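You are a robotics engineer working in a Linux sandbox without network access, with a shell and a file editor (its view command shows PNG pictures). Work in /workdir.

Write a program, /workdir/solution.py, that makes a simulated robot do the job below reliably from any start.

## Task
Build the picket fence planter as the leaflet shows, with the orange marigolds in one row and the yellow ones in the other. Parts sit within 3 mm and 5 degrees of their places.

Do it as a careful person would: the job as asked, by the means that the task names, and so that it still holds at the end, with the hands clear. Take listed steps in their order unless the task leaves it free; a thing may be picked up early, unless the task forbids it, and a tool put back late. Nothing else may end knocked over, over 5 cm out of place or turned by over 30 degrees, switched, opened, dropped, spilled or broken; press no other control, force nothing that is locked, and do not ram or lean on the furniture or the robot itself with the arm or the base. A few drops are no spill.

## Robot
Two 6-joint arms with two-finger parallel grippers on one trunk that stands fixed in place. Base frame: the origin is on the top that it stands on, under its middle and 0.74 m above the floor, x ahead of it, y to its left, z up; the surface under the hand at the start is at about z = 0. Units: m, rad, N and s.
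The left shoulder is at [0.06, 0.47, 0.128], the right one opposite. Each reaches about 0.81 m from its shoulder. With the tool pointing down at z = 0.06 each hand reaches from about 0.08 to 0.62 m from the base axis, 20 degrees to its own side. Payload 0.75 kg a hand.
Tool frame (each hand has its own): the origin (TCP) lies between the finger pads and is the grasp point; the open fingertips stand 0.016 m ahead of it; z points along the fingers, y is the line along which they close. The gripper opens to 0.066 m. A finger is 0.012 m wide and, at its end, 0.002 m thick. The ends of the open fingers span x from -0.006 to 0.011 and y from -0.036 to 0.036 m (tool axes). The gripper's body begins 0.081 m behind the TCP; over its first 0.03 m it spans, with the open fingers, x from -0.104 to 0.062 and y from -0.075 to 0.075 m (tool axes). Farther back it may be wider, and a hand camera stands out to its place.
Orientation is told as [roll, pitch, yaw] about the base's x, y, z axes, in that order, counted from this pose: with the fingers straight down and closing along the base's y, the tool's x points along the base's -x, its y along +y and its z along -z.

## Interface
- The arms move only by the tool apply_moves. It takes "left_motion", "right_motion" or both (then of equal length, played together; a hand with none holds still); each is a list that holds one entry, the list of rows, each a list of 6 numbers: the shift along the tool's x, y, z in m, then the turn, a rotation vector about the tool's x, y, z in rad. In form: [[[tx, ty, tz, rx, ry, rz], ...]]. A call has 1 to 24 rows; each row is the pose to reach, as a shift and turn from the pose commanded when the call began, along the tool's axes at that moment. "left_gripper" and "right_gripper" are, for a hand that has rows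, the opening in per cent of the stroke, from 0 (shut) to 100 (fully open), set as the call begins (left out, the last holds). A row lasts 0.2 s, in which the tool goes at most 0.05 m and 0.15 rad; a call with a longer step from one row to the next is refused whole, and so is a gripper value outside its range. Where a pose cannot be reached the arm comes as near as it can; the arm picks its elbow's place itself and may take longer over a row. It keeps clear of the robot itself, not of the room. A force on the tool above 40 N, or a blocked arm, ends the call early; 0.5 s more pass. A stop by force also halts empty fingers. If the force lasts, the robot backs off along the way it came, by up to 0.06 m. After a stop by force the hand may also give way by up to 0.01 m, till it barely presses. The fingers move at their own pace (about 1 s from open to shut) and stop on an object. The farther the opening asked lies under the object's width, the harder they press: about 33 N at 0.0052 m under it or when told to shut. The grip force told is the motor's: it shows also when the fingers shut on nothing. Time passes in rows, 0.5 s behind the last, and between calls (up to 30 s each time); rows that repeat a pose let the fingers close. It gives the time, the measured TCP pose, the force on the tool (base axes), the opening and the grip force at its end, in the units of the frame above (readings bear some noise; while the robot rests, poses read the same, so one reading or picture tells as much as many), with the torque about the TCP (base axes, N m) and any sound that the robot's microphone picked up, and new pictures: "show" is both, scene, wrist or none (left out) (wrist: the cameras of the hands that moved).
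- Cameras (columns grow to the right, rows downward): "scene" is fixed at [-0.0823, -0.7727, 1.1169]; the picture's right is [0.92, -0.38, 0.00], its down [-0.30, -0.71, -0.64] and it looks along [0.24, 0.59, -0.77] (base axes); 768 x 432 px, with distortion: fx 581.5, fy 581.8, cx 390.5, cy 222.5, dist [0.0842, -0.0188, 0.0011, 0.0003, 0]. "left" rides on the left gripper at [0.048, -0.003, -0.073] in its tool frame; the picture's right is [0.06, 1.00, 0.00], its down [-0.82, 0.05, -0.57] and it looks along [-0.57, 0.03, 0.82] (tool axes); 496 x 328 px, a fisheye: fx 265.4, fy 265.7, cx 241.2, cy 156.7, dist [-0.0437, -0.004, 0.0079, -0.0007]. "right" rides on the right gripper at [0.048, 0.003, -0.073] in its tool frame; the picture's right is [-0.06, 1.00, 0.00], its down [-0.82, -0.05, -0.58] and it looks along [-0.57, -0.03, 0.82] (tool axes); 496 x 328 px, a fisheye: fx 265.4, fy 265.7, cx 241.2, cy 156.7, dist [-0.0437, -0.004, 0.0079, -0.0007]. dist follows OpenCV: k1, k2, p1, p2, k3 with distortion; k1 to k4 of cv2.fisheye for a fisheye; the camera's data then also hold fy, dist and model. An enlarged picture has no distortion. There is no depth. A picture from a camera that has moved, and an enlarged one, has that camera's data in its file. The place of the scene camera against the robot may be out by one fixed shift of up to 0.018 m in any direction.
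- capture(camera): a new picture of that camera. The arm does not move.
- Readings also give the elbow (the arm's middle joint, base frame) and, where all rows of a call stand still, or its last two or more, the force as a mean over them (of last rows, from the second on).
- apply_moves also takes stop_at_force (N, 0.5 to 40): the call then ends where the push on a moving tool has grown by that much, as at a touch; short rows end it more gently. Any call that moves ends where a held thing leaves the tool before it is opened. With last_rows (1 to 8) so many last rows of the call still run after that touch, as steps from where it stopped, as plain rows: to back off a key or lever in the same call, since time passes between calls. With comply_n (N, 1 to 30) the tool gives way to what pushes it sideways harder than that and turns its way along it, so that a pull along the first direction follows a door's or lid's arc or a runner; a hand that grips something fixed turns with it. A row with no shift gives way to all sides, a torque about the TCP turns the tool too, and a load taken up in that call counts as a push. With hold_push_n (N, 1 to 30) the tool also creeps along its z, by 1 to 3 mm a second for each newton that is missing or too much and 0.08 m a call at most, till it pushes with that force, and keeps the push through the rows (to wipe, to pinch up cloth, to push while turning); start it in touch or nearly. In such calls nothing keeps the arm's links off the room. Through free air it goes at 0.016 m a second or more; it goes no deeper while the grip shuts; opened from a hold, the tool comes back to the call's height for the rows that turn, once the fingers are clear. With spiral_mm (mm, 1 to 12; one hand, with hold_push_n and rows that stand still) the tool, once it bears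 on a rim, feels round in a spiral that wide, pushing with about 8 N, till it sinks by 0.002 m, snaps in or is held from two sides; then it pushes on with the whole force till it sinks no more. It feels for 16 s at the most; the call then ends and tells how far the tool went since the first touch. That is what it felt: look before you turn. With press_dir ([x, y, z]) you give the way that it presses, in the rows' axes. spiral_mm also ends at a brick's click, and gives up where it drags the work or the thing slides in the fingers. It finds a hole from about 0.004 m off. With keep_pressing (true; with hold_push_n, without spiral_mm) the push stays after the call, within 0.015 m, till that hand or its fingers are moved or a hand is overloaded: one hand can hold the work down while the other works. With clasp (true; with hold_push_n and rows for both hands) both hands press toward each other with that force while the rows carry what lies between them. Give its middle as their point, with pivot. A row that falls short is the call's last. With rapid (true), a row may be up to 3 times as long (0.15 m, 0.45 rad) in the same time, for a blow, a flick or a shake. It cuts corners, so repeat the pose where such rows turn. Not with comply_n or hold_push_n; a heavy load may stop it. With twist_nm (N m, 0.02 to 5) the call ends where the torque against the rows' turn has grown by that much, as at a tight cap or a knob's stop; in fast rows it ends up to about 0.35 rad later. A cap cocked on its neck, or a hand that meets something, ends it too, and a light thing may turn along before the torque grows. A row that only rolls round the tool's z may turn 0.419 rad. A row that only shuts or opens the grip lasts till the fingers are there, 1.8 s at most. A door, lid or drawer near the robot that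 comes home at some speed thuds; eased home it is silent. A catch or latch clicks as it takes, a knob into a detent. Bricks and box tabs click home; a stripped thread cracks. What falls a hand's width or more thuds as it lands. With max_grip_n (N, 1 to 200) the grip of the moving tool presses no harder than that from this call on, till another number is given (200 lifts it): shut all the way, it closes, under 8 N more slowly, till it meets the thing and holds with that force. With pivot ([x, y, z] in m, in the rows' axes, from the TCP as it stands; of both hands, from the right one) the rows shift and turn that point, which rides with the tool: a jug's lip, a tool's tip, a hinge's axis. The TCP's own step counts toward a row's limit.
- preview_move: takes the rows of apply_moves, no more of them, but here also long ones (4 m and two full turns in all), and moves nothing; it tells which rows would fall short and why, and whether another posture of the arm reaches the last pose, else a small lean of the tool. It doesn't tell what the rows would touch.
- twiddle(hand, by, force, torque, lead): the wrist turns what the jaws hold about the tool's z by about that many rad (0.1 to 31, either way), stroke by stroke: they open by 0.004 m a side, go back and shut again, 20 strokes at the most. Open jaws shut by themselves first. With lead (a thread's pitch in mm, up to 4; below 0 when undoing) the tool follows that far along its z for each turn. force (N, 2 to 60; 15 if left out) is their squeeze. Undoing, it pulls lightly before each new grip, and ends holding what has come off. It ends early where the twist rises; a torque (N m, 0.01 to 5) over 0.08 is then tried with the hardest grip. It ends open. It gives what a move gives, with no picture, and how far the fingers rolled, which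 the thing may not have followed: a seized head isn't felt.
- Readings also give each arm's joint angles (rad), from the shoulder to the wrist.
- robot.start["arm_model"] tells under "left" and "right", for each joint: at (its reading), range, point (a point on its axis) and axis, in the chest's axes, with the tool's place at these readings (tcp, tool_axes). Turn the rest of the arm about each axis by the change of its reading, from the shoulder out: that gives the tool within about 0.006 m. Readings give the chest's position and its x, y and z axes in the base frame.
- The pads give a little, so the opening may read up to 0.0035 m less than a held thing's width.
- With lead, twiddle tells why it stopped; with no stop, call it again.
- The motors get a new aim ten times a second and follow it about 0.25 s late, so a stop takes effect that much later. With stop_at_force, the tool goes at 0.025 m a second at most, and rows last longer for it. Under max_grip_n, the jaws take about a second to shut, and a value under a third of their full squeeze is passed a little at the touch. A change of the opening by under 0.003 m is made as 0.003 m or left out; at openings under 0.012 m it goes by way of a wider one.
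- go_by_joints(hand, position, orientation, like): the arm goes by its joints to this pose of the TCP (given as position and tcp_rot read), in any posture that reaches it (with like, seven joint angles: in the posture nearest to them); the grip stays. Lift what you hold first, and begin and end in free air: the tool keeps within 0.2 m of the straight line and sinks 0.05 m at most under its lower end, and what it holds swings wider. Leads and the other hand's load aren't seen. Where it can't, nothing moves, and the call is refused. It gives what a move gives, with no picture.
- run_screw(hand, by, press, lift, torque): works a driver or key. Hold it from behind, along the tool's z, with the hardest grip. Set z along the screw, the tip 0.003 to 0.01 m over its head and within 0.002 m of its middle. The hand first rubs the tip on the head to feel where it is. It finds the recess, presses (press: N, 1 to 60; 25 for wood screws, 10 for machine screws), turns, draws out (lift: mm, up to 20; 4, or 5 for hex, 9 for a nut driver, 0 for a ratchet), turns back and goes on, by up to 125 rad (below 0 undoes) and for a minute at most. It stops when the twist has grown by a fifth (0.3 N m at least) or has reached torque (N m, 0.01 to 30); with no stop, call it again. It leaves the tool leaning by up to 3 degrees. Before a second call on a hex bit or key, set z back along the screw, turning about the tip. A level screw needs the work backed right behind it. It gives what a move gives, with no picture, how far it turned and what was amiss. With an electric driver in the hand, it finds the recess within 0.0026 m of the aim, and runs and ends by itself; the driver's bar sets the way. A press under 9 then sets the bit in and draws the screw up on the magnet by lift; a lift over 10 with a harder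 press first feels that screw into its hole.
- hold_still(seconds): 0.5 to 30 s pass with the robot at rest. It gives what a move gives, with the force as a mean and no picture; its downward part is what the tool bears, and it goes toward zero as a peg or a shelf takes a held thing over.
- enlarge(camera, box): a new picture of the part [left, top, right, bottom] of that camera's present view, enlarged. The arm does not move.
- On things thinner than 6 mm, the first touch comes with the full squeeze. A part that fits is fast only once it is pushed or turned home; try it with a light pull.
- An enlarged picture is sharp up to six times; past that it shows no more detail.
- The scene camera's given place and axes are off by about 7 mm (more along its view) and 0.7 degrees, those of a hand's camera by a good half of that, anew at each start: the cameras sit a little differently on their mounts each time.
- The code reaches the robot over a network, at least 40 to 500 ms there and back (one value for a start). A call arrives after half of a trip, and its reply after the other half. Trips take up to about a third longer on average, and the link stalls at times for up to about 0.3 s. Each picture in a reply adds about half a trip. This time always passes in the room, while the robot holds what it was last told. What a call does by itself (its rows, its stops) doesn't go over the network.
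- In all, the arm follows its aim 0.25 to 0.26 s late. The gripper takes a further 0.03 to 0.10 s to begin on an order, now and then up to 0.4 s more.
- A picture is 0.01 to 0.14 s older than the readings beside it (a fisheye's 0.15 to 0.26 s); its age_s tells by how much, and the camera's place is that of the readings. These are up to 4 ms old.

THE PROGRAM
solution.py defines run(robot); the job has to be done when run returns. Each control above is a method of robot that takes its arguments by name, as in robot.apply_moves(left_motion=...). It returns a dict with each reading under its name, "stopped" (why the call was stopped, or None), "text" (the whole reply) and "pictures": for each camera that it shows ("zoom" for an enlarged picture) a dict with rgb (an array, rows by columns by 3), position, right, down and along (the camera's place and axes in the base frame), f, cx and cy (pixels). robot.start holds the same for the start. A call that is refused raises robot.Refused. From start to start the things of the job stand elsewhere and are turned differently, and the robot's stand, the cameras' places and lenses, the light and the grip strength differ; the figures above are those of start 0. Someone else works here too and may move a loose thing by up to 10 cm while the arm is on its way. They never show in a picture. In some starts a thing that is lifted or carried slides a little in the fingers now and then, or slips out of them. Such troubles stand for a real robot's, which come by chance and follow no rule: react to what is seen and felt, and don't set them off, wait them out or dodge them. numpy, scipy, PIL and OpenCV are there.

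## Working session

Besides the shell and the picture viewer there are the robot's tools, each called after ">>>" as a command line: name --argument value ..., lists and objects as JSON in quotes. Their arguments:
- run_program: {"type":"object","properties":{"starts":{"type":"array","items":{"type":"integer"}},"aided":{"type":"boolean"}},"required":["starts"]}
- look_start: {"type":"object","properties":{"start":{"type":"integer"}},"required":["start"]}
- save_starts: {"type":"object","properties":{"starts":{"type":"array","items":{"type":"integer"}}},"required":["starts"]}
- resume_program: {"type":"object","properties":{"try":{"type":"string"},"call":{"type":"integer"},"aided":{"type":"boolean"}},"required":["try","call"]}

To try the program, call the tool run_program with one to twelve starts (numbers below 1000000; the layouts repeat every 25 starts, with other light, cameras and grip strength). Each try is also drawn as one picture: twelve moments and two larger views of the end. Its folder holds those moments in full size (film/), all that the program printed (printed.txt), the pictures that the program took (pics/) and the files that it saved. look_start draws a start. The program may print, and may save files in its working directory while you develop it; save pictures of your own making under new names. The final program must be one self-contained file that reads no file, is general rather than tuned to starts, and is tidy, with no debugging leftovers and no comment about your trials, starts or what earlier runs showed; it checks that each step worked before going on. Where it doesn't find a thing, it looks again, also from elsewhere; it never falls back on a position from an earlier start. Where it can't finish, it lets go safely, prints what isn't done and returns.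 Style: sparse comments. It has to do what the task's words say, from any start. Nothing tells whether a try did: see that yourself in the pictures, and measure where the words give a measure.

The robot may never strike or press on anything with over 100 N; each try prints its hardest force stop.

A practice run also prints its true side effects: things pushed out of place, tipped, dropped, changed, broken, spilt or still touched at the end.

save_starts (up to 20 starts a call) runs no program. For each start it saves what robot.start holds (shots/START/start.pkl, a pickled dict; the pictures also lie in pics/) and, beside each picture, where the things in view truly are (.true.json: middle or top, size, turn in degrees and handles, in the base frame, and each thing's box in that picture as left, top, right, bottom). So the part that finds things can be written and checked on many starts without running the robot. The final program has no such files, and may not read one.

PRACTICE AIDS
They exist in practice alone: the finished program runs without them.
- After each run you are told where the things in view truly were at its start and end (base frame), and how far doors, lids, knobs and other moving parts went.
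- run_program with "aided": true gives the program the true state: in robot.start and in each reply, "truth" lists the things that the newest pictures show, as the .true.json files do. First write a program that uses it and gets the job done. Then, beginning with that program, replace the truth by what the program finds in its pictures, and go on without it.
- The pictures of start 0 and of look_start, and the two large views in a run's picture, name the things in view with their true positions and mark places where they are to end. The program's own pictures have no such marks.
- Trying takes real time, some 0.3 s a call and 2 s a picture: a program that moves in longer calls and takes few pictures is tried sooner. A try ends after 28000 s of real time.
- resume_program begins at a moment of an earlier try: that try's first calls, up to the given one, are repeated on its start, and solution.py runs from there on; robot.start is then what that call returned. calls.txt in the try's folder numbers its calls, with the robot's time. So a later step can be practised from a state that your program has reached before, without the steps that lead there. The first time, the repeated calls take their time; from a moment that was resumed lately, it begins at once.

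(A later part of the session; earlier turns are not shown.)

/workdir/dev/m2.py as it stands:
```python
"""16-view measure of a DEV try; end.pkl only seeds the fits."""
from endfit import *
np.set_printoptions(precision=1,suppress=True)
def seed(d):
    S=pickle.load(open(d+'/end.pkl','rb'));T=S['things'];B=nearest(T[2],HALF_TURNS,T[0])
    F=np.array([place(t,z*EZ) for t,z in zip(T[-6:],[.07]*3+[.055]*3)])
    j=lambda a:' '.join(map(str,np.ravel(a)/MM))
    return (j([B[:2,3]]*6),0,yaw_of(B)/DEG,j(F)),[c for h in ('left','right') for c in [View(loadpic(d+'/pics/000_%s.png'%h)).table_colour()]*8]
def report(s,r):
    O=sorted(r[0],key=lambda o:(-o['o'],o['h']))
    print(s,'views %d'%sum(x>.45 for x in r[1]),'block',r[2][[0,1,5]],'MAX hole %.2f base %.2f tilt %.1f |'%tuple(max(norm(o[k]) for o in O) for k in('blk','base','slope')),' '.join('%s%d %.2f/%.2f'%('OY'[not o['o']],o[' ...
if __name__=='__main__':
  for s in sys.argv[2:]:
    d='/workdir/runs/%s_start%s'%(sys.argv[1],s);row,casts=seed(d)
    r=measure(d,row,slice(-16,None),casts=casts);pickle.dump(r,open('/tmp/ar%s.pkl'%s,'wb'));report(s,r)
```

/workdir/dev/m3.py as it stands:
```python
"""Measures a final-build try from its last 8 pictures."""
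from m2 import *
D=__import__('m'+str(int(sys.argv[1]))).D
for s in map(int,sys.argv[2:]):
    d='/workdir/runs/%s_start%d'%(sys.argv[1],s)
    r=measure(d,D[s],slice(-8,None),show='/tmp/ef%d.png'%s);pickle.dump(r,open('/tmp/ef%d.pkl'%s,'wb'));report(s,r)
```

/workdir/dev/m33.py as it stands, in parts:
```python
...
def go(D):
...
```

>>> run_program --starts '[260,261,262,263,264,265,266,267,268,269,270,271]'

```text
start 260: the program ran to its end; ended at 1937 s after 1232 calls; force stops 0; side effects: none; picture: runs/057_start260/film.png
truly, at the start (base frame, m): planter base middle [0.435, -0.122, 0.035], turned 155.0 degrees; stem block middle [0.258, -0.097, 0.018], turned 81.0 degrees; long fence panel middle [0.322, 0.21, 0.043], turned -90.0 degrees; long fence panel middle [0.378, 0.21, 0.043], turned -90.0 degrees; short fence panel middle [0.3, -0.42, 0.043], turned -77.0 degrees; short fence panel middle [0.355, -0.407, 0.043], turned -77.0 degrees; plastic marigold middle [0.133, -0.222, 0.011], turned -79.0 degrees; plastic marigold middle [0.21, 0.214, 0.01], turned 179.0 degrees; plastic marigold middle [0.609, 0.235, 0.011], turned -68.0 degrees; plastic marigold middle [0.105, -0.124, 0.011], turned -114.0 degrees; plastic marigold middle [0.198, -0.353, 0.011], turned -97.0 degrees; plastic marigold middle [0.471, -0.332, 0.011], turned 178.0 degrees; flower stand middle [0.295, -0.265, 0.02], turned 0.0 degrees; flower stand middle [0.295, 0.065, 0.02], turned 0.0 degrees; short panel holder middle [0.327, -0.414, 0.01], turned -77.0 degrees; long panel holder middle [0.35, 0.21, 0.01], turned -90.0 degrees
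truly, at the end (base frame, m): planter base middle [0.437, -0.122, 0.035], turned 155.0 degrees; stem block middle [0.437, -0.123, 0.03], turned -25.0 degrees; long fence panel middle [0.419, -0.16, 0.047], turned 155.0 degrees; long fence panel middle [0.455, -0.084, 0.047], turned -25.0 degrees; short fence panel middle [0.516, -0.158, 0.047], turned 65.0 degrees; short fence panel middle [0.358, -0.085, 0.047], turned 65.0 degrees; plastic marigold middle [0.372, -0.112, 0.067], turned 37.0 degrees; plastic marigold middle [0.455, -0.111, 0.082], turned -25.0 degrees; plastic marigold middle [0.418, -0.131, 0.067], turned -7.0 degrees; plastic marigold middle [0.499, -0.134, 0.082], turned -170.0 degrees; plastic marigold middle [0.465, -0.153, 0.067], turned 136.0 degrees; plastic marigold middle [0.413, -0.09, 0.082], turned 67.0 degrees; short panel holder middle [0.326, -0.414, 0.01], turned -77.0 degrees; flower stand middle [0.295, -0.265, 0.02], turned 0.0 degrees; long panel holder middle [0.351, 0.21, 0.01], turned -90.0 degrees
Setback: the right arm stopped: stopped in row 3 (right hand): the held thing left the tool; the commanded pose is now the measured one
Setback: the long panel does not go in

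start 261: the program ran to its end; ended at 2620 s after 1690 calls; force stops 0; side effects: none; picture: runs/057_start261/film.png
truly, at the start (base frame, m): planter base middle [0.35, 0.0, 0.035], turned -90.0 degrees; stem block middle [0.199, -0.029, 0.018], turned -135.0 degrees; long fence panel middle [0.284, 0.293, 0.043], turned -74.0 degrees; long fence panel middle [0.338, 0.309, 0.043], turned -74.0 degrees; short fence panel middle [0.321, -0.327, 0.043], turned -78.0 degrees; short fence panel middle [0.376, -0.316, 0.043], turned -78.0 degrees; plastic marigold middle [0.14, 0.278, 0.011], turned -19.0 degrees; plastic marigold middle [0.208, 0.126, 0.01], turned 65.0 degrees; plastic marigold middle [0.474, 0.13, 0.011], turned -115.0 degrees; plastic marigold middle [0.237, -0.314, 0.01], turned -167.0 degrees; plastic marigold middle [0.114, -0.204, 0.011], turned 11.0 degrees; plastic marigold middle [0.482, -0.115, 0.011], turned -32.0 degrees; flower stand middle [0.295, -0.165, 0.02], turned 0.0 degrees; flower stand middle [0.295, 0.165, 0.02], turned 0.0 degrees; long panel holder middle [0.311, 0.301, 0.01], turned -74.0 degrees; short panel holder middle [0.348, -0.322, 0.01], turned -78.0 degrees
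truly, at the end (base frame, m): planter base middle [0.351, -0.001, 0.035], turned -90.0 degrees; stem block middle [0.351, 0.0, 0.03], turned 90.0 degrees; long fence panel middle [0.394, -0.001, 0.047], turned -90.0 degrees; long fence panel middle [0.31, -0.002, 0.047], turned -90.0 degrees; short fence panel middle [0.351, 0.085, 0.047], turned -180.0 degrees; short fence panel middle [0.352, -0.088, 0.047], turned 0.0 degrees; plastic marigold middle [0.336, 0.011, 0.067], turned 112.0 degrees; plastic marigold middle [0.367, 0.035, 0.082], turned 1.0 degrees; plastic marigold middle [0.332, -0.04, 0.067], turned 145.0 degrees; plastic marigold middle [0.368, -0.061, 0.082], turned -149.0 degrees; plastic marigold middle [0.334, 0.06, 0.067], turned 124.0 degrees; plastic marigold middle [0.368, -0.012, 0.082], turned 90.0 degrees; long panel holder middle [0.314, 0.302, 0.01], turned -74.0 degrees; short panel holder middle [0.353, -0.32, 0.01], turned -78.0 degrees; flower stand middle [0.295, 0.165, 0.02], turned 0.0 degrees; flower stand middle [0.295, -0.165, 0.02], turned 0.0 degrees
Setback: the orange marigold is not where it was

start 262: the program ran to its end; ended at 1875 s after 1143 calls; force stops 0; side effects: none; picture: runs/057_start262/film.png
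truly, at the start (base frame, m): planter base middle [0.4, -0.15, 0.035], turned -90.0 degrees; stem block middle [0.28, -0.136, 0.018], turned -92.0 degrees; long fence panel middle [0.424, 0.2, 0.043], turned -85.0 degrees; long fence panel middle [0.48, 0.205, 0.043], turned -85.0 degrees; short fence panel middle [0.308, -0.468, 0.043], turned -96.0 degrees; short fence panel middle [0.364, -0.474, 0.043], turned -96.0 degrees; plastic marigold middle [0.227, 0.095, 0.012], turned 116.0 degrees; plastic marigold middle [0.498, -0.1, 0.016], turned 67.0 degrees; plastic marigold middle [0.514, 0.015, 0.011], turned 70.0 degrees; plastic marigold middle [0.147, -0.181, 0.011], turned -157.0 degrees; plastic marigold middle [0.533, -0.427, 0.011], turned 89.0 degrees; plastic marigold middle [0.372, -0.265, 0.01], turned 108.0 degrees; flower stand middle [0.345, 0.015, 0.02], turned 0.0 degrees; flower stand middle [0.337, -0.318, 0.02], turned -1.0 degrees; long panel holder middle [0.452, 0.203, 0.01], turned -85.0 degrees; short panel holder middle [0.336, -0.471, 0.01], turned -96.0 degrees
truly, at the end (base frame, m): planter base middle [0.401, -0.149, 0.035], turned -90.0 degrees; stem block middle [0.401, -0.15, 0.03], turned 91.0 degrees; long fence panel middle [0.443, -0.15, 0.047], turned -90.0 degrees; long fence panel middle [0.36, -0.149, 0.047], turned -90.0 degrees; short fence panel middle [0.401, -0.237, 0.047], turned 180.0 degrees; short fence panel middle [0.401, -0.062, 0.047], turned 0.0 degrees; plastic marigold middle [0.384, -0.089, 0.067], turned 0.0 degrees; plastic marigold middle [0.42, -0.16, 0.082], turned 164.0 degrees; plastic marigold middle [0.385, -0.137, 0.067], turned 44.0 degrees; plastic marigold middle [0.418, -0.214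, 0.082], turned 78.0 degrees; plastic marigold middle [0.386, -0.186, 0.067], turned 64.0 degrees; plastic marigold middle [0.42, -0.11, 0.082], turned 164.0 degrees; short panel holder middle [0.339, -0.471, 0.01], turned -95.0 degrees; flower stand middle [0.337, -0.318, 0.02], turned -1.0 degrees; long panel holder middle [0.454, 0.203, 0.01], turned -85.0 degrees
Setback: the stem block is not where it was

start 263: the program ran to its end; ended at 2196 s after 1089 calls; force stops 0; side effects: none; picture: runs/057_start263/film.png
truly, at the start (base frame, m): planter base middle [0.313, -0.066, 0.035], turned -90.0 degrees; stem block middle [0.191, -0.032, 0.018], turned -101.0 degrees; long fence panel middle [0.28, 0.258, 0.043], turned -90.0 degrees; long fence panel middle [0.336, 0.259, 0.043], turned -90.0 degrees; short fence panel middle [0.212, -0.307, 0.043], turned -107.0 degrees; short fence panel middle [0.265, -0.324, 0.043], turned -107.0 degrees; plastic marigold middle [0.435, 0.152, 0.011], turned -140.0 degrees; plastic marigold middle [0.172, 0.326, 0.011], turned 7.0 degrees; plastic marigold middle [0.033, 0.11, 0.011], turned 83.0 degrees; plastic marigold middle [0.171, -0.159, 0.01], turned -51.0 degrees; plastic marigold middle [0.098, -0.092, 0.011], turned 172.0 degrees; plastic marigold middle [0.407, -0.087, 0.018], turned 109.0 degrees; long panel holder middle [0.308, 0.258, 0.01], turned -90.0 degrees; flower stand middle [0.245, -0.215, 0.02], turned 0.0 degrees; flower stand middle [0.245, 0.115, 0.02], turned 0.0 degrees; short panel holder middle [0.238, -0.315, 0.01], turned -107.0 degrees
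truly, at the end (base frame, m): planter base middle [0.315, -0.065, 0.035], turned -90.0 degrees; stem block middle [0.315, -0.066, 0.03], turned 91.0 degrees; long fence panel middle [0.357, -0.065, 0.047], turned -90.0 degrees; long fence panel middle [0.273, -0.065, 0.047], turned -90.0 degrees; short fence panel middle [0.315, -0.152, 0.047], turned -180.0 degrees; short fence panel middle [0.315, 0.022, 0.047], turned 0.0 degrees; plastic marigold middle [0.297, -0.102, 0.067], turned 91.0 degrees; plastic marigold middle [0.332, -0.076, 0.082], turned 91.0 degrees; plastic marigold middle [0.298, -0.003, 0.067], turned -4.0 degrees; plastic marigold middle [0.331, -0.026, 0.082], turned -18.0 degrees; plastic marigold middle [0.295, -0.052, 0.067], turned 93.0 degrees; plastic marigold middle [0.333, -0.126, 0.082], turned -129.0 degrees; short panel holder middle [0.239, -0.315, 0.01], turned -107.0 degrees; long panel holder middle [0.308, 0.258, 0.01], turned -89.0 degrees; flower stand middle [0.245, -0.215, 0.02], turned 0.0 degrees; stock carton middle [0.62, -0.57, 0.055], turned -93.0 degrees
Setback: the orange marigold is not where it was

start 264: the program ran to its end; ended at 2263 s after 1347 calls; force stops 0; side effects: none; picture: runs/057_start264/film.png
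truly, at the start (base frame, m): planter base middle [0.404, -0.039, 0.035], turned -153.0 degrees; stem block middle [0.203, -0.006, 0.018], turned -90.0 degrees; long fence panel middle [0.387, 0.292, 0.043], turned -103.0 degrees; long fence panel middle [0.442, 0.28, 0.043], turned -103.0 degrees; short fence panel middle [0.352, -0.304, 0.043], turned -85.0 degrees; short fence panel middle [0.407, -0.299, 0.043], turned -85.0 degrees; plastic marigold middle [0.097, -0.151, 0.011], turned -80.0 degrees; plastic marigold middle [0.27, 0.188, 0.01], turned 131.0 degrees; plastic marigold middle [0.408, 0.151, 0.011], turned 38.0 degrees; plastic marigold middle [0.221, -0.337, 0.01], turned -44.0 degrees; plastic marigold middle [0.129, -0.278, 0.012], turned -102.0 degrees; plastic marigold middle [0.376, -0.18, 0.011], turned -103.0 degrees; flower stand middle [0.311, 0.111, 0.02], turned 0.0 degrees; long panel holder middle [0.415, 0.286, 0.01], turned -103.0 degrees; flower stand middle [0.295, -0.215, 0.02], turned 0.0 degrees; short panel holder middle [0.38, -0.301, 0.01], turned -85.0 degrees
truly, at the end (base frame, m): planter base middle [0.407, -0.038, 0.035], turned -153.0 degrees; stem block middle [0.408, -0.038, 0.03], turned 26.0 degrees; long fence panel middle [0.389, -0.001, 0.047], turned 27.0 degrees; long fence panel middle [0.426, -0.076, 0.047], turned -154.0 degrees; short fence panel middle [0.484, 0.0, 0.047], turned -63.0 degrees; short fence panel middle [0.329, -0.077, 0.047], turned 117.0 degrees; plastic marigold middle [0.41, -0.017, 0.067], turned 65.0 degrees; plastic marigold middle [0.36, -0.08, 0.082], turned 13.0 degrees; plastic marigold middle [0.454, 0.006, 0.067], turned 147.0 degrees; plastic marigold middle [0.404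, -0.061, 0.082], turned -166.0 degrees; plastic marigold middle [0.366, -0.041, 0.067], turned 90.0 degrees; plastic marigold middle [0.45, -0.036, 0.082], turned -153.0 degrees; short panel holder middle [0.379, -0.301, 0.01], turned -85.0 degrees; flower stand middle [0.295, -0.215, 0.02], turned 0.0 degrees; long panel holder middle [0.416, 0.286, 0.01], turned -103.0 degrees; stock carton middle [0.67, -0.57, 0.055], turned -93.0 degrees

start 265: the program ran to its end; ended at 2672 s after 1631 calls; force stops 0; side effects: none; picture: runs/057_start265/film.png
truly, at the start (base frame, m): planter base middle [0.423, -0.162, 0.035], turned -3.0 degrees; stem block middle [0.228, -0.149, 0.018], turned 85.0 degrees; long fence panel middle [0.428, 0.23, 0.043], turned -98.0 degrees; long fence panel middle [0.484, 0.222, 0.043], turned -98.0 degrees; short fence panel middle [0.356, -0.379, 0.043], turned -102.0 degrees; short fence panel middle [0.411, -0.39, 0.043], turned -102.0 degrees; plastic marigold middle [0.339, 0.189, 0.012], turned -179.0 degrees; plastic marigold middle [0.459, -0.014, 0.011], turned 169.0 degrees; plastic marigold middle [0.376, 0.002, 0.011], turned -39.0 degrees; plastic marigold middle [0.053, -0.184, 0.01], turned 0.0 degrees; plastic marigold middle [0.238, -0.357, 0.011], turned -102.0 degrees; plastic marigold middle [0.243, -0.45, 0.01], turned -158.0 degrees; flower stand middle [0.295, 0.065, 0.02], turned 0.0 degrees; flower stand middle [0.295, -0.265, 0.02], turned 0.0 degrees; long panel holder middle [0.456, 0.226, 0.01], turned -98.0 degrees; short panel holder middle [0.384, -0.385, 0.01], turned -102.0 degrees
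truly, at the end (base frame, m): planter base middle [0.425, -0.158, 0.035], turned -3.0 degrees; stem block middle [0.426, -0.157, 0.03], turned 178.0 degrees; long fence panel middle [0.423, -0.199, 0.047], turned 177.0 degrees; long fence panel middle [0.428, -0.116, 0.047], turned 177.0 degrees; short fence panel middle [0.339, -0.153, 0.047], turned -93.0 degrees; short fence panel middle [0.513, -0.161, 0.047], turned 87.0 degrees; plastic marigold middle [0.439, -0.142, 0.067], turned 16.0 degrees; plastic marigold middle [0.464, -0.175, 0.082], turned -168.0 degrees; plastic marigold middle [0.387, -0.139, 0.067], turned 59.0 degrees; plastic marigold middle [0.411, -0.172, 0.082], turned -177.0 degrees; plastic marigold middle [0.489, -0.141, 0.067], turned -136.0 degrees; plastic marigold middle [0.361, -0.17, 0.082], turned 103.0 degrees; short panel holder middle [0.385, -0.385, 0.01], turned -102.0 degrees; flower stand middle [0.295, -0.265, 0.02], turned 0.0 degrees; long panel holder middle [0.457, 0.226, 0.01], turned -98.0 degrees
Setback: the right arm stopped: out of reach

start 266: the program ran to its end; ended at 2483 s after 1515 calls; force stops 0; side effects: none; picture: runs/057_start266/film.png
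truly, at the start (base frame, m): planter base middle [0.384, -0.107, 0.035], turned 97.0 degrees; stem block middle [0.243, -0.123, 0.018], turned -95.0 degrees; long fence panel middle [0.335, 0.193, 0.043], turned -94.0 degrees; long fence panel middle [0.39, 0.189, 0.043], turned -94.0 degrees; short fence panel middle [0.251, -0.377, 0.043], turned -59.0 degrees; short fence panel middle [0.299, -0.348, 0.043], turned -59.0 degrees; plastic marigold middle [0.101, 0.158, 0.011], turned 104.0 degrees; plastic marigold middle [0.5, 0.115, 0.01], turned -21.0 degrees; plastic marigold middle [0.504, 0.17, 0.011], turned -110.0 degrees; plastic marigold middle [0.446, -0.345, 0.01], turned -4.0 degrees; plastic marigold middle [0.108, -0.082, 0.011], turned -48.0 degrees; plastic marigold middle [0.326, -0.53, 0.01], turned -147.0 degrees; flower stand middle [0.295, 0.065, 0.02], turned 0.0 degrees; flower stand middle [0.295, -0.265, 0.02], turned 0.0 degrees; long panel holder middle [0.363, 0.191, 0.01], turned -94.0 degrees; short panel holder middle [0.275, -0.362, 0.01], turned -59.0 degrees
truly, at the end (base frame, m): planter base middle [0.441, -0.096, 0.035], turned 100.0 degrees; stem block middle [0.441, -0.095, 0.03], turned -81.0 degrees; long fence panel middle [0.4, -0.103, 0.047], turned -80.0 degrees; long fence panel middle [0.483, -0.088, 0.047], turned -80.0 degrees; short fence panel middle [0.426, -0.009, 0.047], turned -170.0 degrees; short fence panel middle [0.456, -0.181, 0.047], turned 10.0 degrees; plastic marigold middle [0.415, -0.038, 0.067], turned -26.0 degrees; plastic marigold middle [0.45, -0.055, 0.082], turned -75.0 degrees; plastic marigold middle [0.424, -0.086, 0.067], turned -34.0 degrees; plastic marigold middle [0.468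, -0.156, 0.082], turned 153.0 degrees; plastic marigold middle [0.428, -0.136, 0.067], turned 94.0 degrees; plastic marigold middle [0.461, -0.103, 0.082], turned 115.0 degrees; short panel holder middle [0.281, -0.359, 0.01], turned -59.0 degrees; flower stand middle [0.295, -0.265, 0.02], turned 0.0 degrees; long panel holder middle [0.364, 0.191, 0.01], turned -94.0 degrees
Setback: the two cameras do not agree on where the base and the stem block are
Setback: the yellow marigold is not where it was

start 267: the program ran to its end; ended at 2649 s after 1376 calls; force stops 0; side effects: none; picture: runs/057_start267/film.png
truly, at the start (base frame, m): planter base middle [0.44, -0.046, 0.035], turned -134.0 degrees; stem block middle [0.273, -0.036, 0.018], turned 84.0 degrees; long fence panel middle [0.434, 0.26, 0.043], turned -60.0 degrees; long fence panel middle [0.483, 0.288, 0.043], turned -60.0 degrees; short fence panel middle [0.372, -0.33, 0.043], turned -90.0 degrees; short fence panel middle [0.428, -0.33, 0.043], turned -90.0 degrees; plastic marigold middle [0.161, -0.073, 0.011], turned -169.0 degrees; plastic marigold middle [0.317, 0.191, 0.011], turned -119.0 degrees; plastic marigold middle [0.329, 0.314, 0.011], turned -86.0 degrees; plastic marigold middle [0.268, -0.31, 0.01], turned -161.0 degrees; plastic marigold middle [0.58, -0.313, 0.011], turned -111.0 degrees; plastic marigold middle [0.177, -0.297, 0.01], turned -141.0 degrees; flower stand middle [0.345, 0.115, 0.02], turned 0.0 degrees; flower stand middle [0.345, -0.215, 0.02], turned 0.0 degrees; long panel holder middle [0.459, 0.274, 0.01], turned -60.0 degrees; short panel holder middle [0.4, -0.33, 0.01], turned -90.0 degrees
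truly, at the end (base frame, m): planter base middle [0.442, -0.045, 0.035], turned -134.0 degrees; stem block middle [0.442, -0.045, 0.03], turned 46.0 degrees; long fence panel middle [0.472, -0.074, 0.047], turned -134.0 degrees; long fence panel middle [0.412, -0.015, 0.047], turned -134.0 degrees; short fence panel middle [0.503, 0.017, 0.047], turned 136.0 degrees; short fence panel middle [0.382, -0.107, 0.047], turned 136.0 degrees; plastic marigold middle [0.476, 0.012, 0.067], turned 89.0 degrees; plastic marigold middle [0.412, -0.1, 0.082], turned 64.0 degrees; plastic marigold middle [0.404, -0.057, 0.067], turned 82.0 degrees; plastic marigold middle [0.481, -0.029, 0.082], turned 90.0 degrees; plastic marigold middle [0.438, -0.022, 0.067], turned 38.0 degrees; plastic marigold middle [0.446, -0.068, 0.082], turned -134.0 degrees; short panel holder middle [0.4, -0.33, 0.01], turned -90.0 degrees; flower stand middle [0.345, -0.215, 0.02], turned 0.0 degrees; long panel holder middle [0.456, 0.272, 0.01], turned -60.0 degrees

start 268: the program ran to its end; ended at 2037 s after 1154 calls; force stops 0; side effects: none; picture: runs/057_start268/film.png
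truly, at the start (base frame, m): planter base middle [0.436, -0.074, 0.035], turned 174.0 degrees; stem block middle [0.234, -0.038, 0.018], turned -74.0 degrees; long fence panel middle [0.455, 0.261, 0.043], turned -80.0 degrees; long fence panel middle [0.51, 0.271, 0.043], turned -80.0 degrees; short fence panel middle [0.372, -0.33, 0.043], turned -90.0 degrees; short fence panel middle [0.428, -0.33, 0.043], turned -90.0 degrees; plastic marigold middle [0.458, 0.074, 0.011], turned -84.0 degrees; plastic marigold middle [0.179, 0.148, 0.011], turned 36.0 degrees; plastic marigold middle [0.334, 0.282, 0.011], turned -118.0 degrees; plastic marigold middle [0.194, -0.276, 0.01], turned -76.0 degrees; plastic marigold middle [0.462, -0.261, 0.011], turned -90.0 degrees; plastic marigold middle [0.466, -0.455, 0.011], turned -65.0 degrees; flower stand middle [0.345, -0.215, 0.02], turned 0.0 degrees; flower stand middle [0.345, 0.115, 0.02], turned 0.0 degrees; short panel holder middle [0.4, -0.33, 0.01], turned -90.0 degrees; long panel holder middle [0.482, 0.266, 0.01], turned -80.0 degrees
truly, at the end (base frame, m): planter base middle [0.437, -0.073, 0.035], turned 174.0 degrees; stem block middle [0.437, -0.072, 0.03], turned -7.0 degrees; long fence panel middle [0.432, -0.114, 0.047], turned 174.0 degrees; long fence panel middle [0.441, -0.031, 0.047], turned -6.0 degrees; short fence panel middle [0.524, -0.082, 0.047], turned 84.0 degrees; short fence panel middle [0.35, -0.062, 0.047], turned 84.0 degrees; plastic marigold middle [0.449, -0.057, 0.067], turned 99.0 degrees; plastic marigold middle [0.374, -0.081, 0.082], turned -19.0 degrees; plastic marigold middle [0.5, -0.064, 0.067], turned -7.0 degrees; plastic marigold middle [0.473, -0.093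, 0.082], turned 173.0 degrees; plastic marigold middle [0.403, -0.052, 0.067], turned 85.0 degrees; plastic marigold middle [0.424, -0.087, 0.082], turned 160.0 degrees; short panel holder middle [0.401, -0.33, 0.01], turned -90.0 degrees; flower stand middle [0.345, -0.215, 0.02], turned 0.0 degrees; long panel holder middle [0.482, 0.266, 0.01], turned -80.0 degrees; flower stand middle [0.345, 0.115, 0.02], turned 0.0 degrees

start 269: the program ran to its end; ended at 1708 s after 1054 calls; force stops 0; side effects: none; picture: runs/057_start269/film.png
truly, at the start (base frame, m): planter base middle [0.408, -0.088, 0.035], turned 144.0 degrees; stem block middle [0.149, -0.165, 0.018], turned -136.0 degrees; long fence panel middle [0.322, 0.228, 0.043], turned -89.0 degrees; long fence panel middle [0.378, 0.229, 0.043], turned -89.0 degrees; short fence panel middle [0.242, -0.405, 0.043], turned -82.0 degrees; short fence panel middle [0.298, -0.398, 0.043], turned -82.0 degrees; plastic marigold middle [0.536, 0.211, 0.012], turned 86.0 degrees; plastic marigold middle [0.177, -0.034, 0.01], turned 80.0 degrees; plastic marigold middle [0.239, 0.159, 0.011], turned 163.0 degrees; plastic marigold middle [0.468, -0.264, 0.01], turned 10.0 degrees; plastic marigold middle [0.445, -0.449, 0.011], turned -34.0 degrees; plastic marigold middle [0.394, -0.288, 0.01], turned 0.0 degrees; flower stand middle [0.279, -0.281, 0.02], turned 0.0 degrees; flower stand middle [0.295, 0.065, 0.02], turned 0.0 degrees; long panel holder middle [0.35, 0.229, 0.01], turned -89.0 degrees; short panel holder middle [0.27, -0.401, 0.01], turned -82.0 degrees
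truly, at the end (base frame, m): planter base middle [0.409, -0.089, 0.035], turned 144.0 degrees; stem block middle [0.408, -0.089, 0.03], turned -36.0 degrees; long fence panel middle [0.383, -0.123, 0.047], turned -36.0 degrees; long fence panel middle [0.433, -0.056, 0.047], turned -36.0 degrees; short fence panel middle [0.479, -0.14, 0.047], turned 54.0 degrees; short fence panel middle [0.338, -0.039, 0.047], turned 54.0 degrees; plastic marigold middle [0.348, -0.069, 0.067], turned 77.0 degrees; plastic marigold middle [0.388, -0.055, 0.082], turned -36.0 degrees; plastic marigold middle [0.39, -0.096, 0.067], turned 75.0 degrees; plastic marigold middle [0.468, -0.11, 0.082], turned -159.0 degrees; plastic marigold middle [0.43, -0.124, 0.067], turned -163.0 degrees; plastic marigold middle [0.428, -0.08, 0.082], turned -21.0 degrees; short panel holder middle [0.271, -0.401, 0.01], turned -83.0 degrees; flower stand middle [0.279, -0.281, 0.02], turned 0.0 degrees; long panel holder middle [0.35, 0.229, 0.01], turned -89.0 degrees

start 270: the program ran to its end; ended at 2039 s after 1206 calls; force stops 0; side effects: none; picture: runs/057_start270/film.png
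truly, at the start (base frame, m): planter base middle [0.282, -0.049, 0.035], turned -94.0 degrees; stem block middle [0.175, -0.05, 0.018], turned -90.0 degrees; long fence panel middle [0.332, 0.277, 0.043], turned -77.0 degrees; long fence panel middle [0.386, 0.29, 0.043], turned -77.0 degrees; short fence panel middle [0.372, -0.326, 0.043], turned -69.0 degrees; short fence panel middle [0.424, -0.306, 0.043], turned -69.0 degrees; plastic marigold middle [0.229, 0.293, 0.011], turned -1.0 degrees; plastic marigold middle [0.176, 0.269, 0.01], turned 32.0 degrees; plastic marigold middle [0.055, 0.205, 0.012], turned 77.0 degrees; plastic marigold middle [0.097, -0.27, 0.01], turned 48.0 degrees; plastic marigold middle [0.036, -0.115, 0.011], turned 71.0 degrees; plastic marigold middle [0.399, -0.145, 0.01], turned -1.0 degrees; flower stand middle [0.207, -0.239, 0.02], turned 5.0 degrees; flower stand middle [0.198, 0.101, 0.02], turned -3.0 degrees; long panel holder middle [0.359, 0.283, 0.01], turned -77.0 degrees; leaflet middle [0.573, 0.041, 0.133], turned -95.0 degrees
truly, at the end (base frame, m): planter base middle [0.284, -0.052, 0.035], turned -94.0 degrees; stem block middle [0.284, -0.051, 0.03], turned -94.0 degrees; long fence panel middle [0.325, -0.055, 0.047], turned -94.0 degrees; long fence panel middle [0.242, -0.049, 0.047], turned -94.0 degrees; short fence panel middle [0.289, 0.035, 0.047], turned -4.0 degrees; short fence panel middle [0.278, -0.138, 0.047], turned 176.0 degrees; plastic marigold middle [0.265, -0.089, 0.067], turned 70.0 degrees; plastic marigold middle [0.303, -0.017, 0.082], turned -49.0 degrees; plastic marigold middle [0.266, -0.039, 0.067], turned 49.0 degrees; plastic marigold middle [0.299, -0.064, 0.082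], turned 115.0 degrees; plastic marigold middle [0.271, 0.014, 0.067], turned 122.0 degrees; plastic marigold middle [0.298, -0.114, 0.082], turned -169.0 degrees; short panel holder middle [0.399, -0.315, 0.01], turned -69.0 degrees; long panel holder middle [0.358, 0.283, 0.01], turned -77.0 degrees; flower stand middle [0.207, -0.239, 0.02], turned 5.0 degrees; stock carton middle [0.62, -0.57, 0.055], turned -93.0 degrees
Setback: the base or the stem block is not found

start 271: the program ran to its end; ended at 2096 s after 1241 calls; force stops 0; side effects: none; picture: runs/057_start271/film.png
truly, at the start (base frame, m): planter base middle [0.406, -0.017, 0.035], turned 178.0 degrees; stem block middle [0.228, -0.029, 0.018], turned -82.0 degrees; long fence panel middle [0.295, 0.325, 0.043], turned -79.0 degrees; long fence panel middle [0.35, 0.336, 0.043], turned -79.0 degrees; short fence panel middle [0.373, -0.307, 0.043], turned -90.0 degrees; short fence panel middle [0.429, -0.307, 0.043], turned -90.0 degrees; plastic marigold middle [0.483, 0.238, 0.011], turned -141.0 degrees; plastic marigold middle [0.267, 0.089, 0.01], turned 110.0 degrees; plastic marigold middle [0.42, 0.142, 0.011], turned -8.0 degrees; plastic marigold middle [0.132, -0.063, 0.011], turned -156.0 degrees; plastic marigold middle [0.454, -0.151, 0.011], turned 43.0 degrees; plastic marigold middle [0.181, -0.278, 0.01], turned 13.0 degrees; flower stand middle [0.295, -0.165, 0.02], turned 0.0 degrees; flower stand middle [0.271, 0.163, 0.02], turned 3.0 degrees; long panel holder middle [0.323, 0.33, 0.01], turned -79.0 degrees; short panel holder middle [0.401, -0.307, 0.01], turned -90.0 degrees
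truly, at the end (base frame, m): planter base middle [0.408, -0.019, 0.035], turned 179.0 degrees; stem block middle [0.409, -0.019, 0.03], turned -1.0 degrees; long fence panel middle [0.406, -0.062, 0.047], turned -1.0 degrees; long fence panel middle [0.409, 0.023, 0.047], turned -1.0 degrees; short fence panel middle [0.495, -0.021, 0.047], turned 88.0 degrees; short fence panel middle [0.321, -0.017, 0.047], turned 89.0 degrees; plastic marigold middle [0.394, -0.037, 0.067], turned 108.0 degrees; plastic marigold middle [0.473, -0.004, 0.082], turned -130.0 degrees; plastic marigold middle [0.444, -0.039, 0.067], turned 43.0 degrees; plastic marigold middle [0.37, -0.001, 0.082], turned 89.0 degrees; plastic marigold middle [0.345, -0.037, 0.067], turned 58.0 degrees; plastic marigold middle [0.419, 0.0, 0.082], turned 161.0 degrees; long panel holder middle [0.323, 0.33, 0.01], turned -78.0 degrees; short panel holder middle [0.407, -0.307, 0.01], turned -90.0 degrees; flower stand middle [0.271, 0.163, 0.02], turned 3.0 degrees; flower stand middle [0.295, -0.165, 0.02], turned 0.0 degrees
```

```bash
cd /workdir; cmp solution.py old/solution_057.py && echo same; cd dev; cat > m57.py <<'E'
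from m33 import go
D={
260:("437 -122 437 -123 419 -160 455 -84 516 -158 358 -85",155,-25,"372 -112 67 455 -111 82 418 -131 67 499 -134 82 465 -153 67 413 -90 82"),
261:("351 -1 351 0 394 -1 310 -2 351 85 352 -88",-90,90,"336 11 67 367 35 82 332 -40 67 368 -61 82 334 60 67 368 -12 82"),
262:("401 -149 401 -150 443 -150 360 -149 401 -237 401 -62",-90,90.5,"384 -89 67 420 -160 82 385 -137 67 418 -214 82 386 -186 67 420 -110 82"),
263:("315 -65 315 -66 357 -65 273 -65 315 -152 315 22",-90,90.5,"297 -102 67 332 -76 82 298 -3 67 331 -26 82 295 -52 67 333 -126 82"),
264:("407 -38 408 -38 389 -1 426 -76 484 0 329 -77",-153,26.3,"410 -17 67 360 -80 82 454 6 67 404 -61 82 366 -41 67 450 -36 82"),
265:("425 -158 426 -157 423 -199 428 -116 339 -153 513 -161",-3,177.5,"439 -142 67 464 -175 82 387 -139 67 411 -172 82 489 -141 67 361 -170 82"),
266:("441 -96 441 -95 400 -103 483 -88 426 -9 456 -181",100,-80.5,"415 -38 67 450 -55 82 424 -86 67 468 -156 82 428 -136 67 461 -103 82"),
267:("442 -45 442 -45 472 -74 412 -15 503 17 382 -107",-134,46,"476 12 67 412 -100 82 404 -57 67 481 -29 82 438 -22 67 446 -68 82"),
268:("437 -73 437 -72 432 -114 441 -31 524 -82 350 -62",174,-6.6,"449 -57 67 374 -81 82 500 -64 67 473 -93 82 403 -52 67 424 -87 82"),
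269:("409 -89 408 -89 383 -123 433 -56 479 -140 338 -39",144,-36,"348 -69 67 388 -55 82 390 -96 67 468 -110 82 430 -124 67 428 -80 82"),
270:("284 -52 284 -51 325 -55 242 -49 289 35 278 -138",-94,-94,"265 -89 67 303 -17 82 266 -39 67 299 -64 82 271 14 67 298 -114 82"),
271:("408 -19 409 -19 406 -62 409 23 495 -21 321 -17",179,-1,"394 -37 67 473 -4 82 444 -39 67 370 -1 82 345 -37 67 419 0 82"),
}
if __name__=='__main__': go(D)
E
python m57.py; ls ../runs/057_start260/pics | wc -l
python m3.py 057 260 261 262 263 264 265 > /tmp/a.txt 2>&1 & python m3.py 057 266 267 268 269 270 271 > /tmp/b.txt 2>&1; wait; cat /tmp/a.txt /tmp/b.txt
```

```text
same
260 block/panels max 1.2 rows ok True orange [1.4 2.2 2.8] yellow [1.  2.4 2. ] []
261 block/panels max 1.5 rows ok True orange [2.8 1.9 1.1] yellow [2.6 2.9 2.2] []
262 block/panels max 1.0 rows ok True orange [2.6 2.  2.7] yellow [1.8 1.5 2.6] []
263 block/panels max 1.0 rows ok True orange [2.3 2.6 2.2] yellow [1.4 0.7 2.8] []
264 block/panels max 1.1 rows ok True orange [1.8 1.6 1.4] yellow [1.1 1.9 1.7] []
265 block/panels max 0.8 rows ok True orange [2.1 2.6 2.3] yellow [1.7 2.4 1.7] []
266 block/panels max 0.8 rows ok True orange [2.  2.4 1.6] yellow [2.3 2.3 2.4] []
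267 block/panels max 0.7 rows ok True orange [2.1 1.2 1.9] yellow [3.  2.7 1.8] []
268 block/panels max 0.8 rows ok True orange [2.  1.1 1.9] yellow [2.4 2.4 2. ] []
269 block/panels max 0.9 rows ok True orange [2.  2.  2.4] yellow [2.3 2.2 2.1] []
270 block/panels max 0.9 rows ok True orange [2.1 1.7 1.3] yellow [1.9 1.8 1.8] []
271 block/panels max 1.3 rows ok True orange [1.9 1.6 3.2] yellow [2.  2.5 1.9] [[-2.6, 1.8]]
2.0180603003920177 0.5072795204728685
558
260 views 8 block [ 0.8 -0.7 -4.4] MAX hole 2.30 base 2.49 tilt 3.4 | O0 1.78/1.99 O1 1.65/0.47 O2 2.18/2.49 Y3 1.68/1.71 Y4 2.30/1.35 Y5 1.95/1.94
261 views 8 block [ 0.8 -0.3  5.6] MAX hole 2.53 base 2.40 tilt 3.9 | O3 2.16/2.40 O4 1.11/1.80 O5 2.53/1.87 Y0 1.96/1.30 Y1 2.24/2.21 Y2 2.12/1.28
262 views 8 block [-0.1  0.1 16. ] MAX hole 2.60 base 2.53 tilt 3.3 | O3 2.44/1.99 O4 2.16/2.40 O5 2.58/2.20 Y0 2.60/2.45 Y1 2.33/1.94 Y2 2.25/2.53
263 views 8 block [-0.5  0.  16.1] MAX hole 2.49 base 2.30 tilt 3.9 | O3 2.45/2.13 O4 2.03/1.75 O5 2.19/2.19 Y0 2.49/1.16 Y1 2.43/2.30 Y2 1.85/0.95
264 views 8 block [ 0.8 -0.5 -7.7] MAX hole 2.35 base 2.32 tilt 3.1 | O3 1.82/2.32 O4 1.27/0.98 O5 1.51/2.02 Y0 2.35/0.97 Y1 1.34/0.34 Y2 1.89/1.83
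265 views 8 block [-0.4 -0.8  1.3] MAX hole 2.18 base 2.60 tilt 3.5 | O0 1.82/2.35 O1 2.18/2.60 O2 1.70/2.57 Y3 1.31/2.15 Y4 1.83/0.95 Y5 2.15/1.54
266 views 7 block [ -0.7  -0.1 -14.2] MAX hole 2.79 base 2.72 tilt 3.0 | O0 2.13/2.23 O1 2.14/2.30 O2 1.27/1.29 Y3 2.79/2.65 Y4 2.01/1.66 Y5 2.37/2.72
267 views 8 block [-0.  -0.4 -0.8] MAX hole 2.74 base 2.77 tilt 3.2 | O3 2.30/2.08 O4 2.09/2.45 O5 1.89/1.52 Y0 2.63/2.77 Y1 2.46/2.16 Y2 2.74/2.54
268 views 8 block [-0.1  0.3 -4.9] MAX hole 2.41 base 2.20 tilt 3.8 | O3 1.83/2.20 O4 1.93/2.04 O5 1.72/1.69 Y0 2.05/2.05 Y1 2.10/1.98 Y2 2.41/2.15
269 views 8 block [-0.9  0.1  2. ] MAX hole 2.38 base 3.14 tilt 3.1 | O0 2.26/3.14 O1 1.87/2.72 O2 1.71/1.18 Y3 2.38/1.79 Y4 1.67/1.23 Y5 1.80/1.80
270 views 8 block [-0.5  0.7 -4.6] MAX hole 2.03 base 2.46 tilt 4.1 | O0 1.90/2.46 O1 1.97/1.60 O2 1.83/1.07 Y3 1.92/2.15 Y4 1.58/0.69 Y5 2.03/2.20
271 views 8 block [0.8 0.7 3.1] MAX hole 3.01 base 2.67 tilt 3.2 | O0 1.72/1.57 O1 3.01/2.67 O2 2.30/1.33 Y3 1.95/1.12 Y4 2.12/0.99 Y5 2.78/1.53
```

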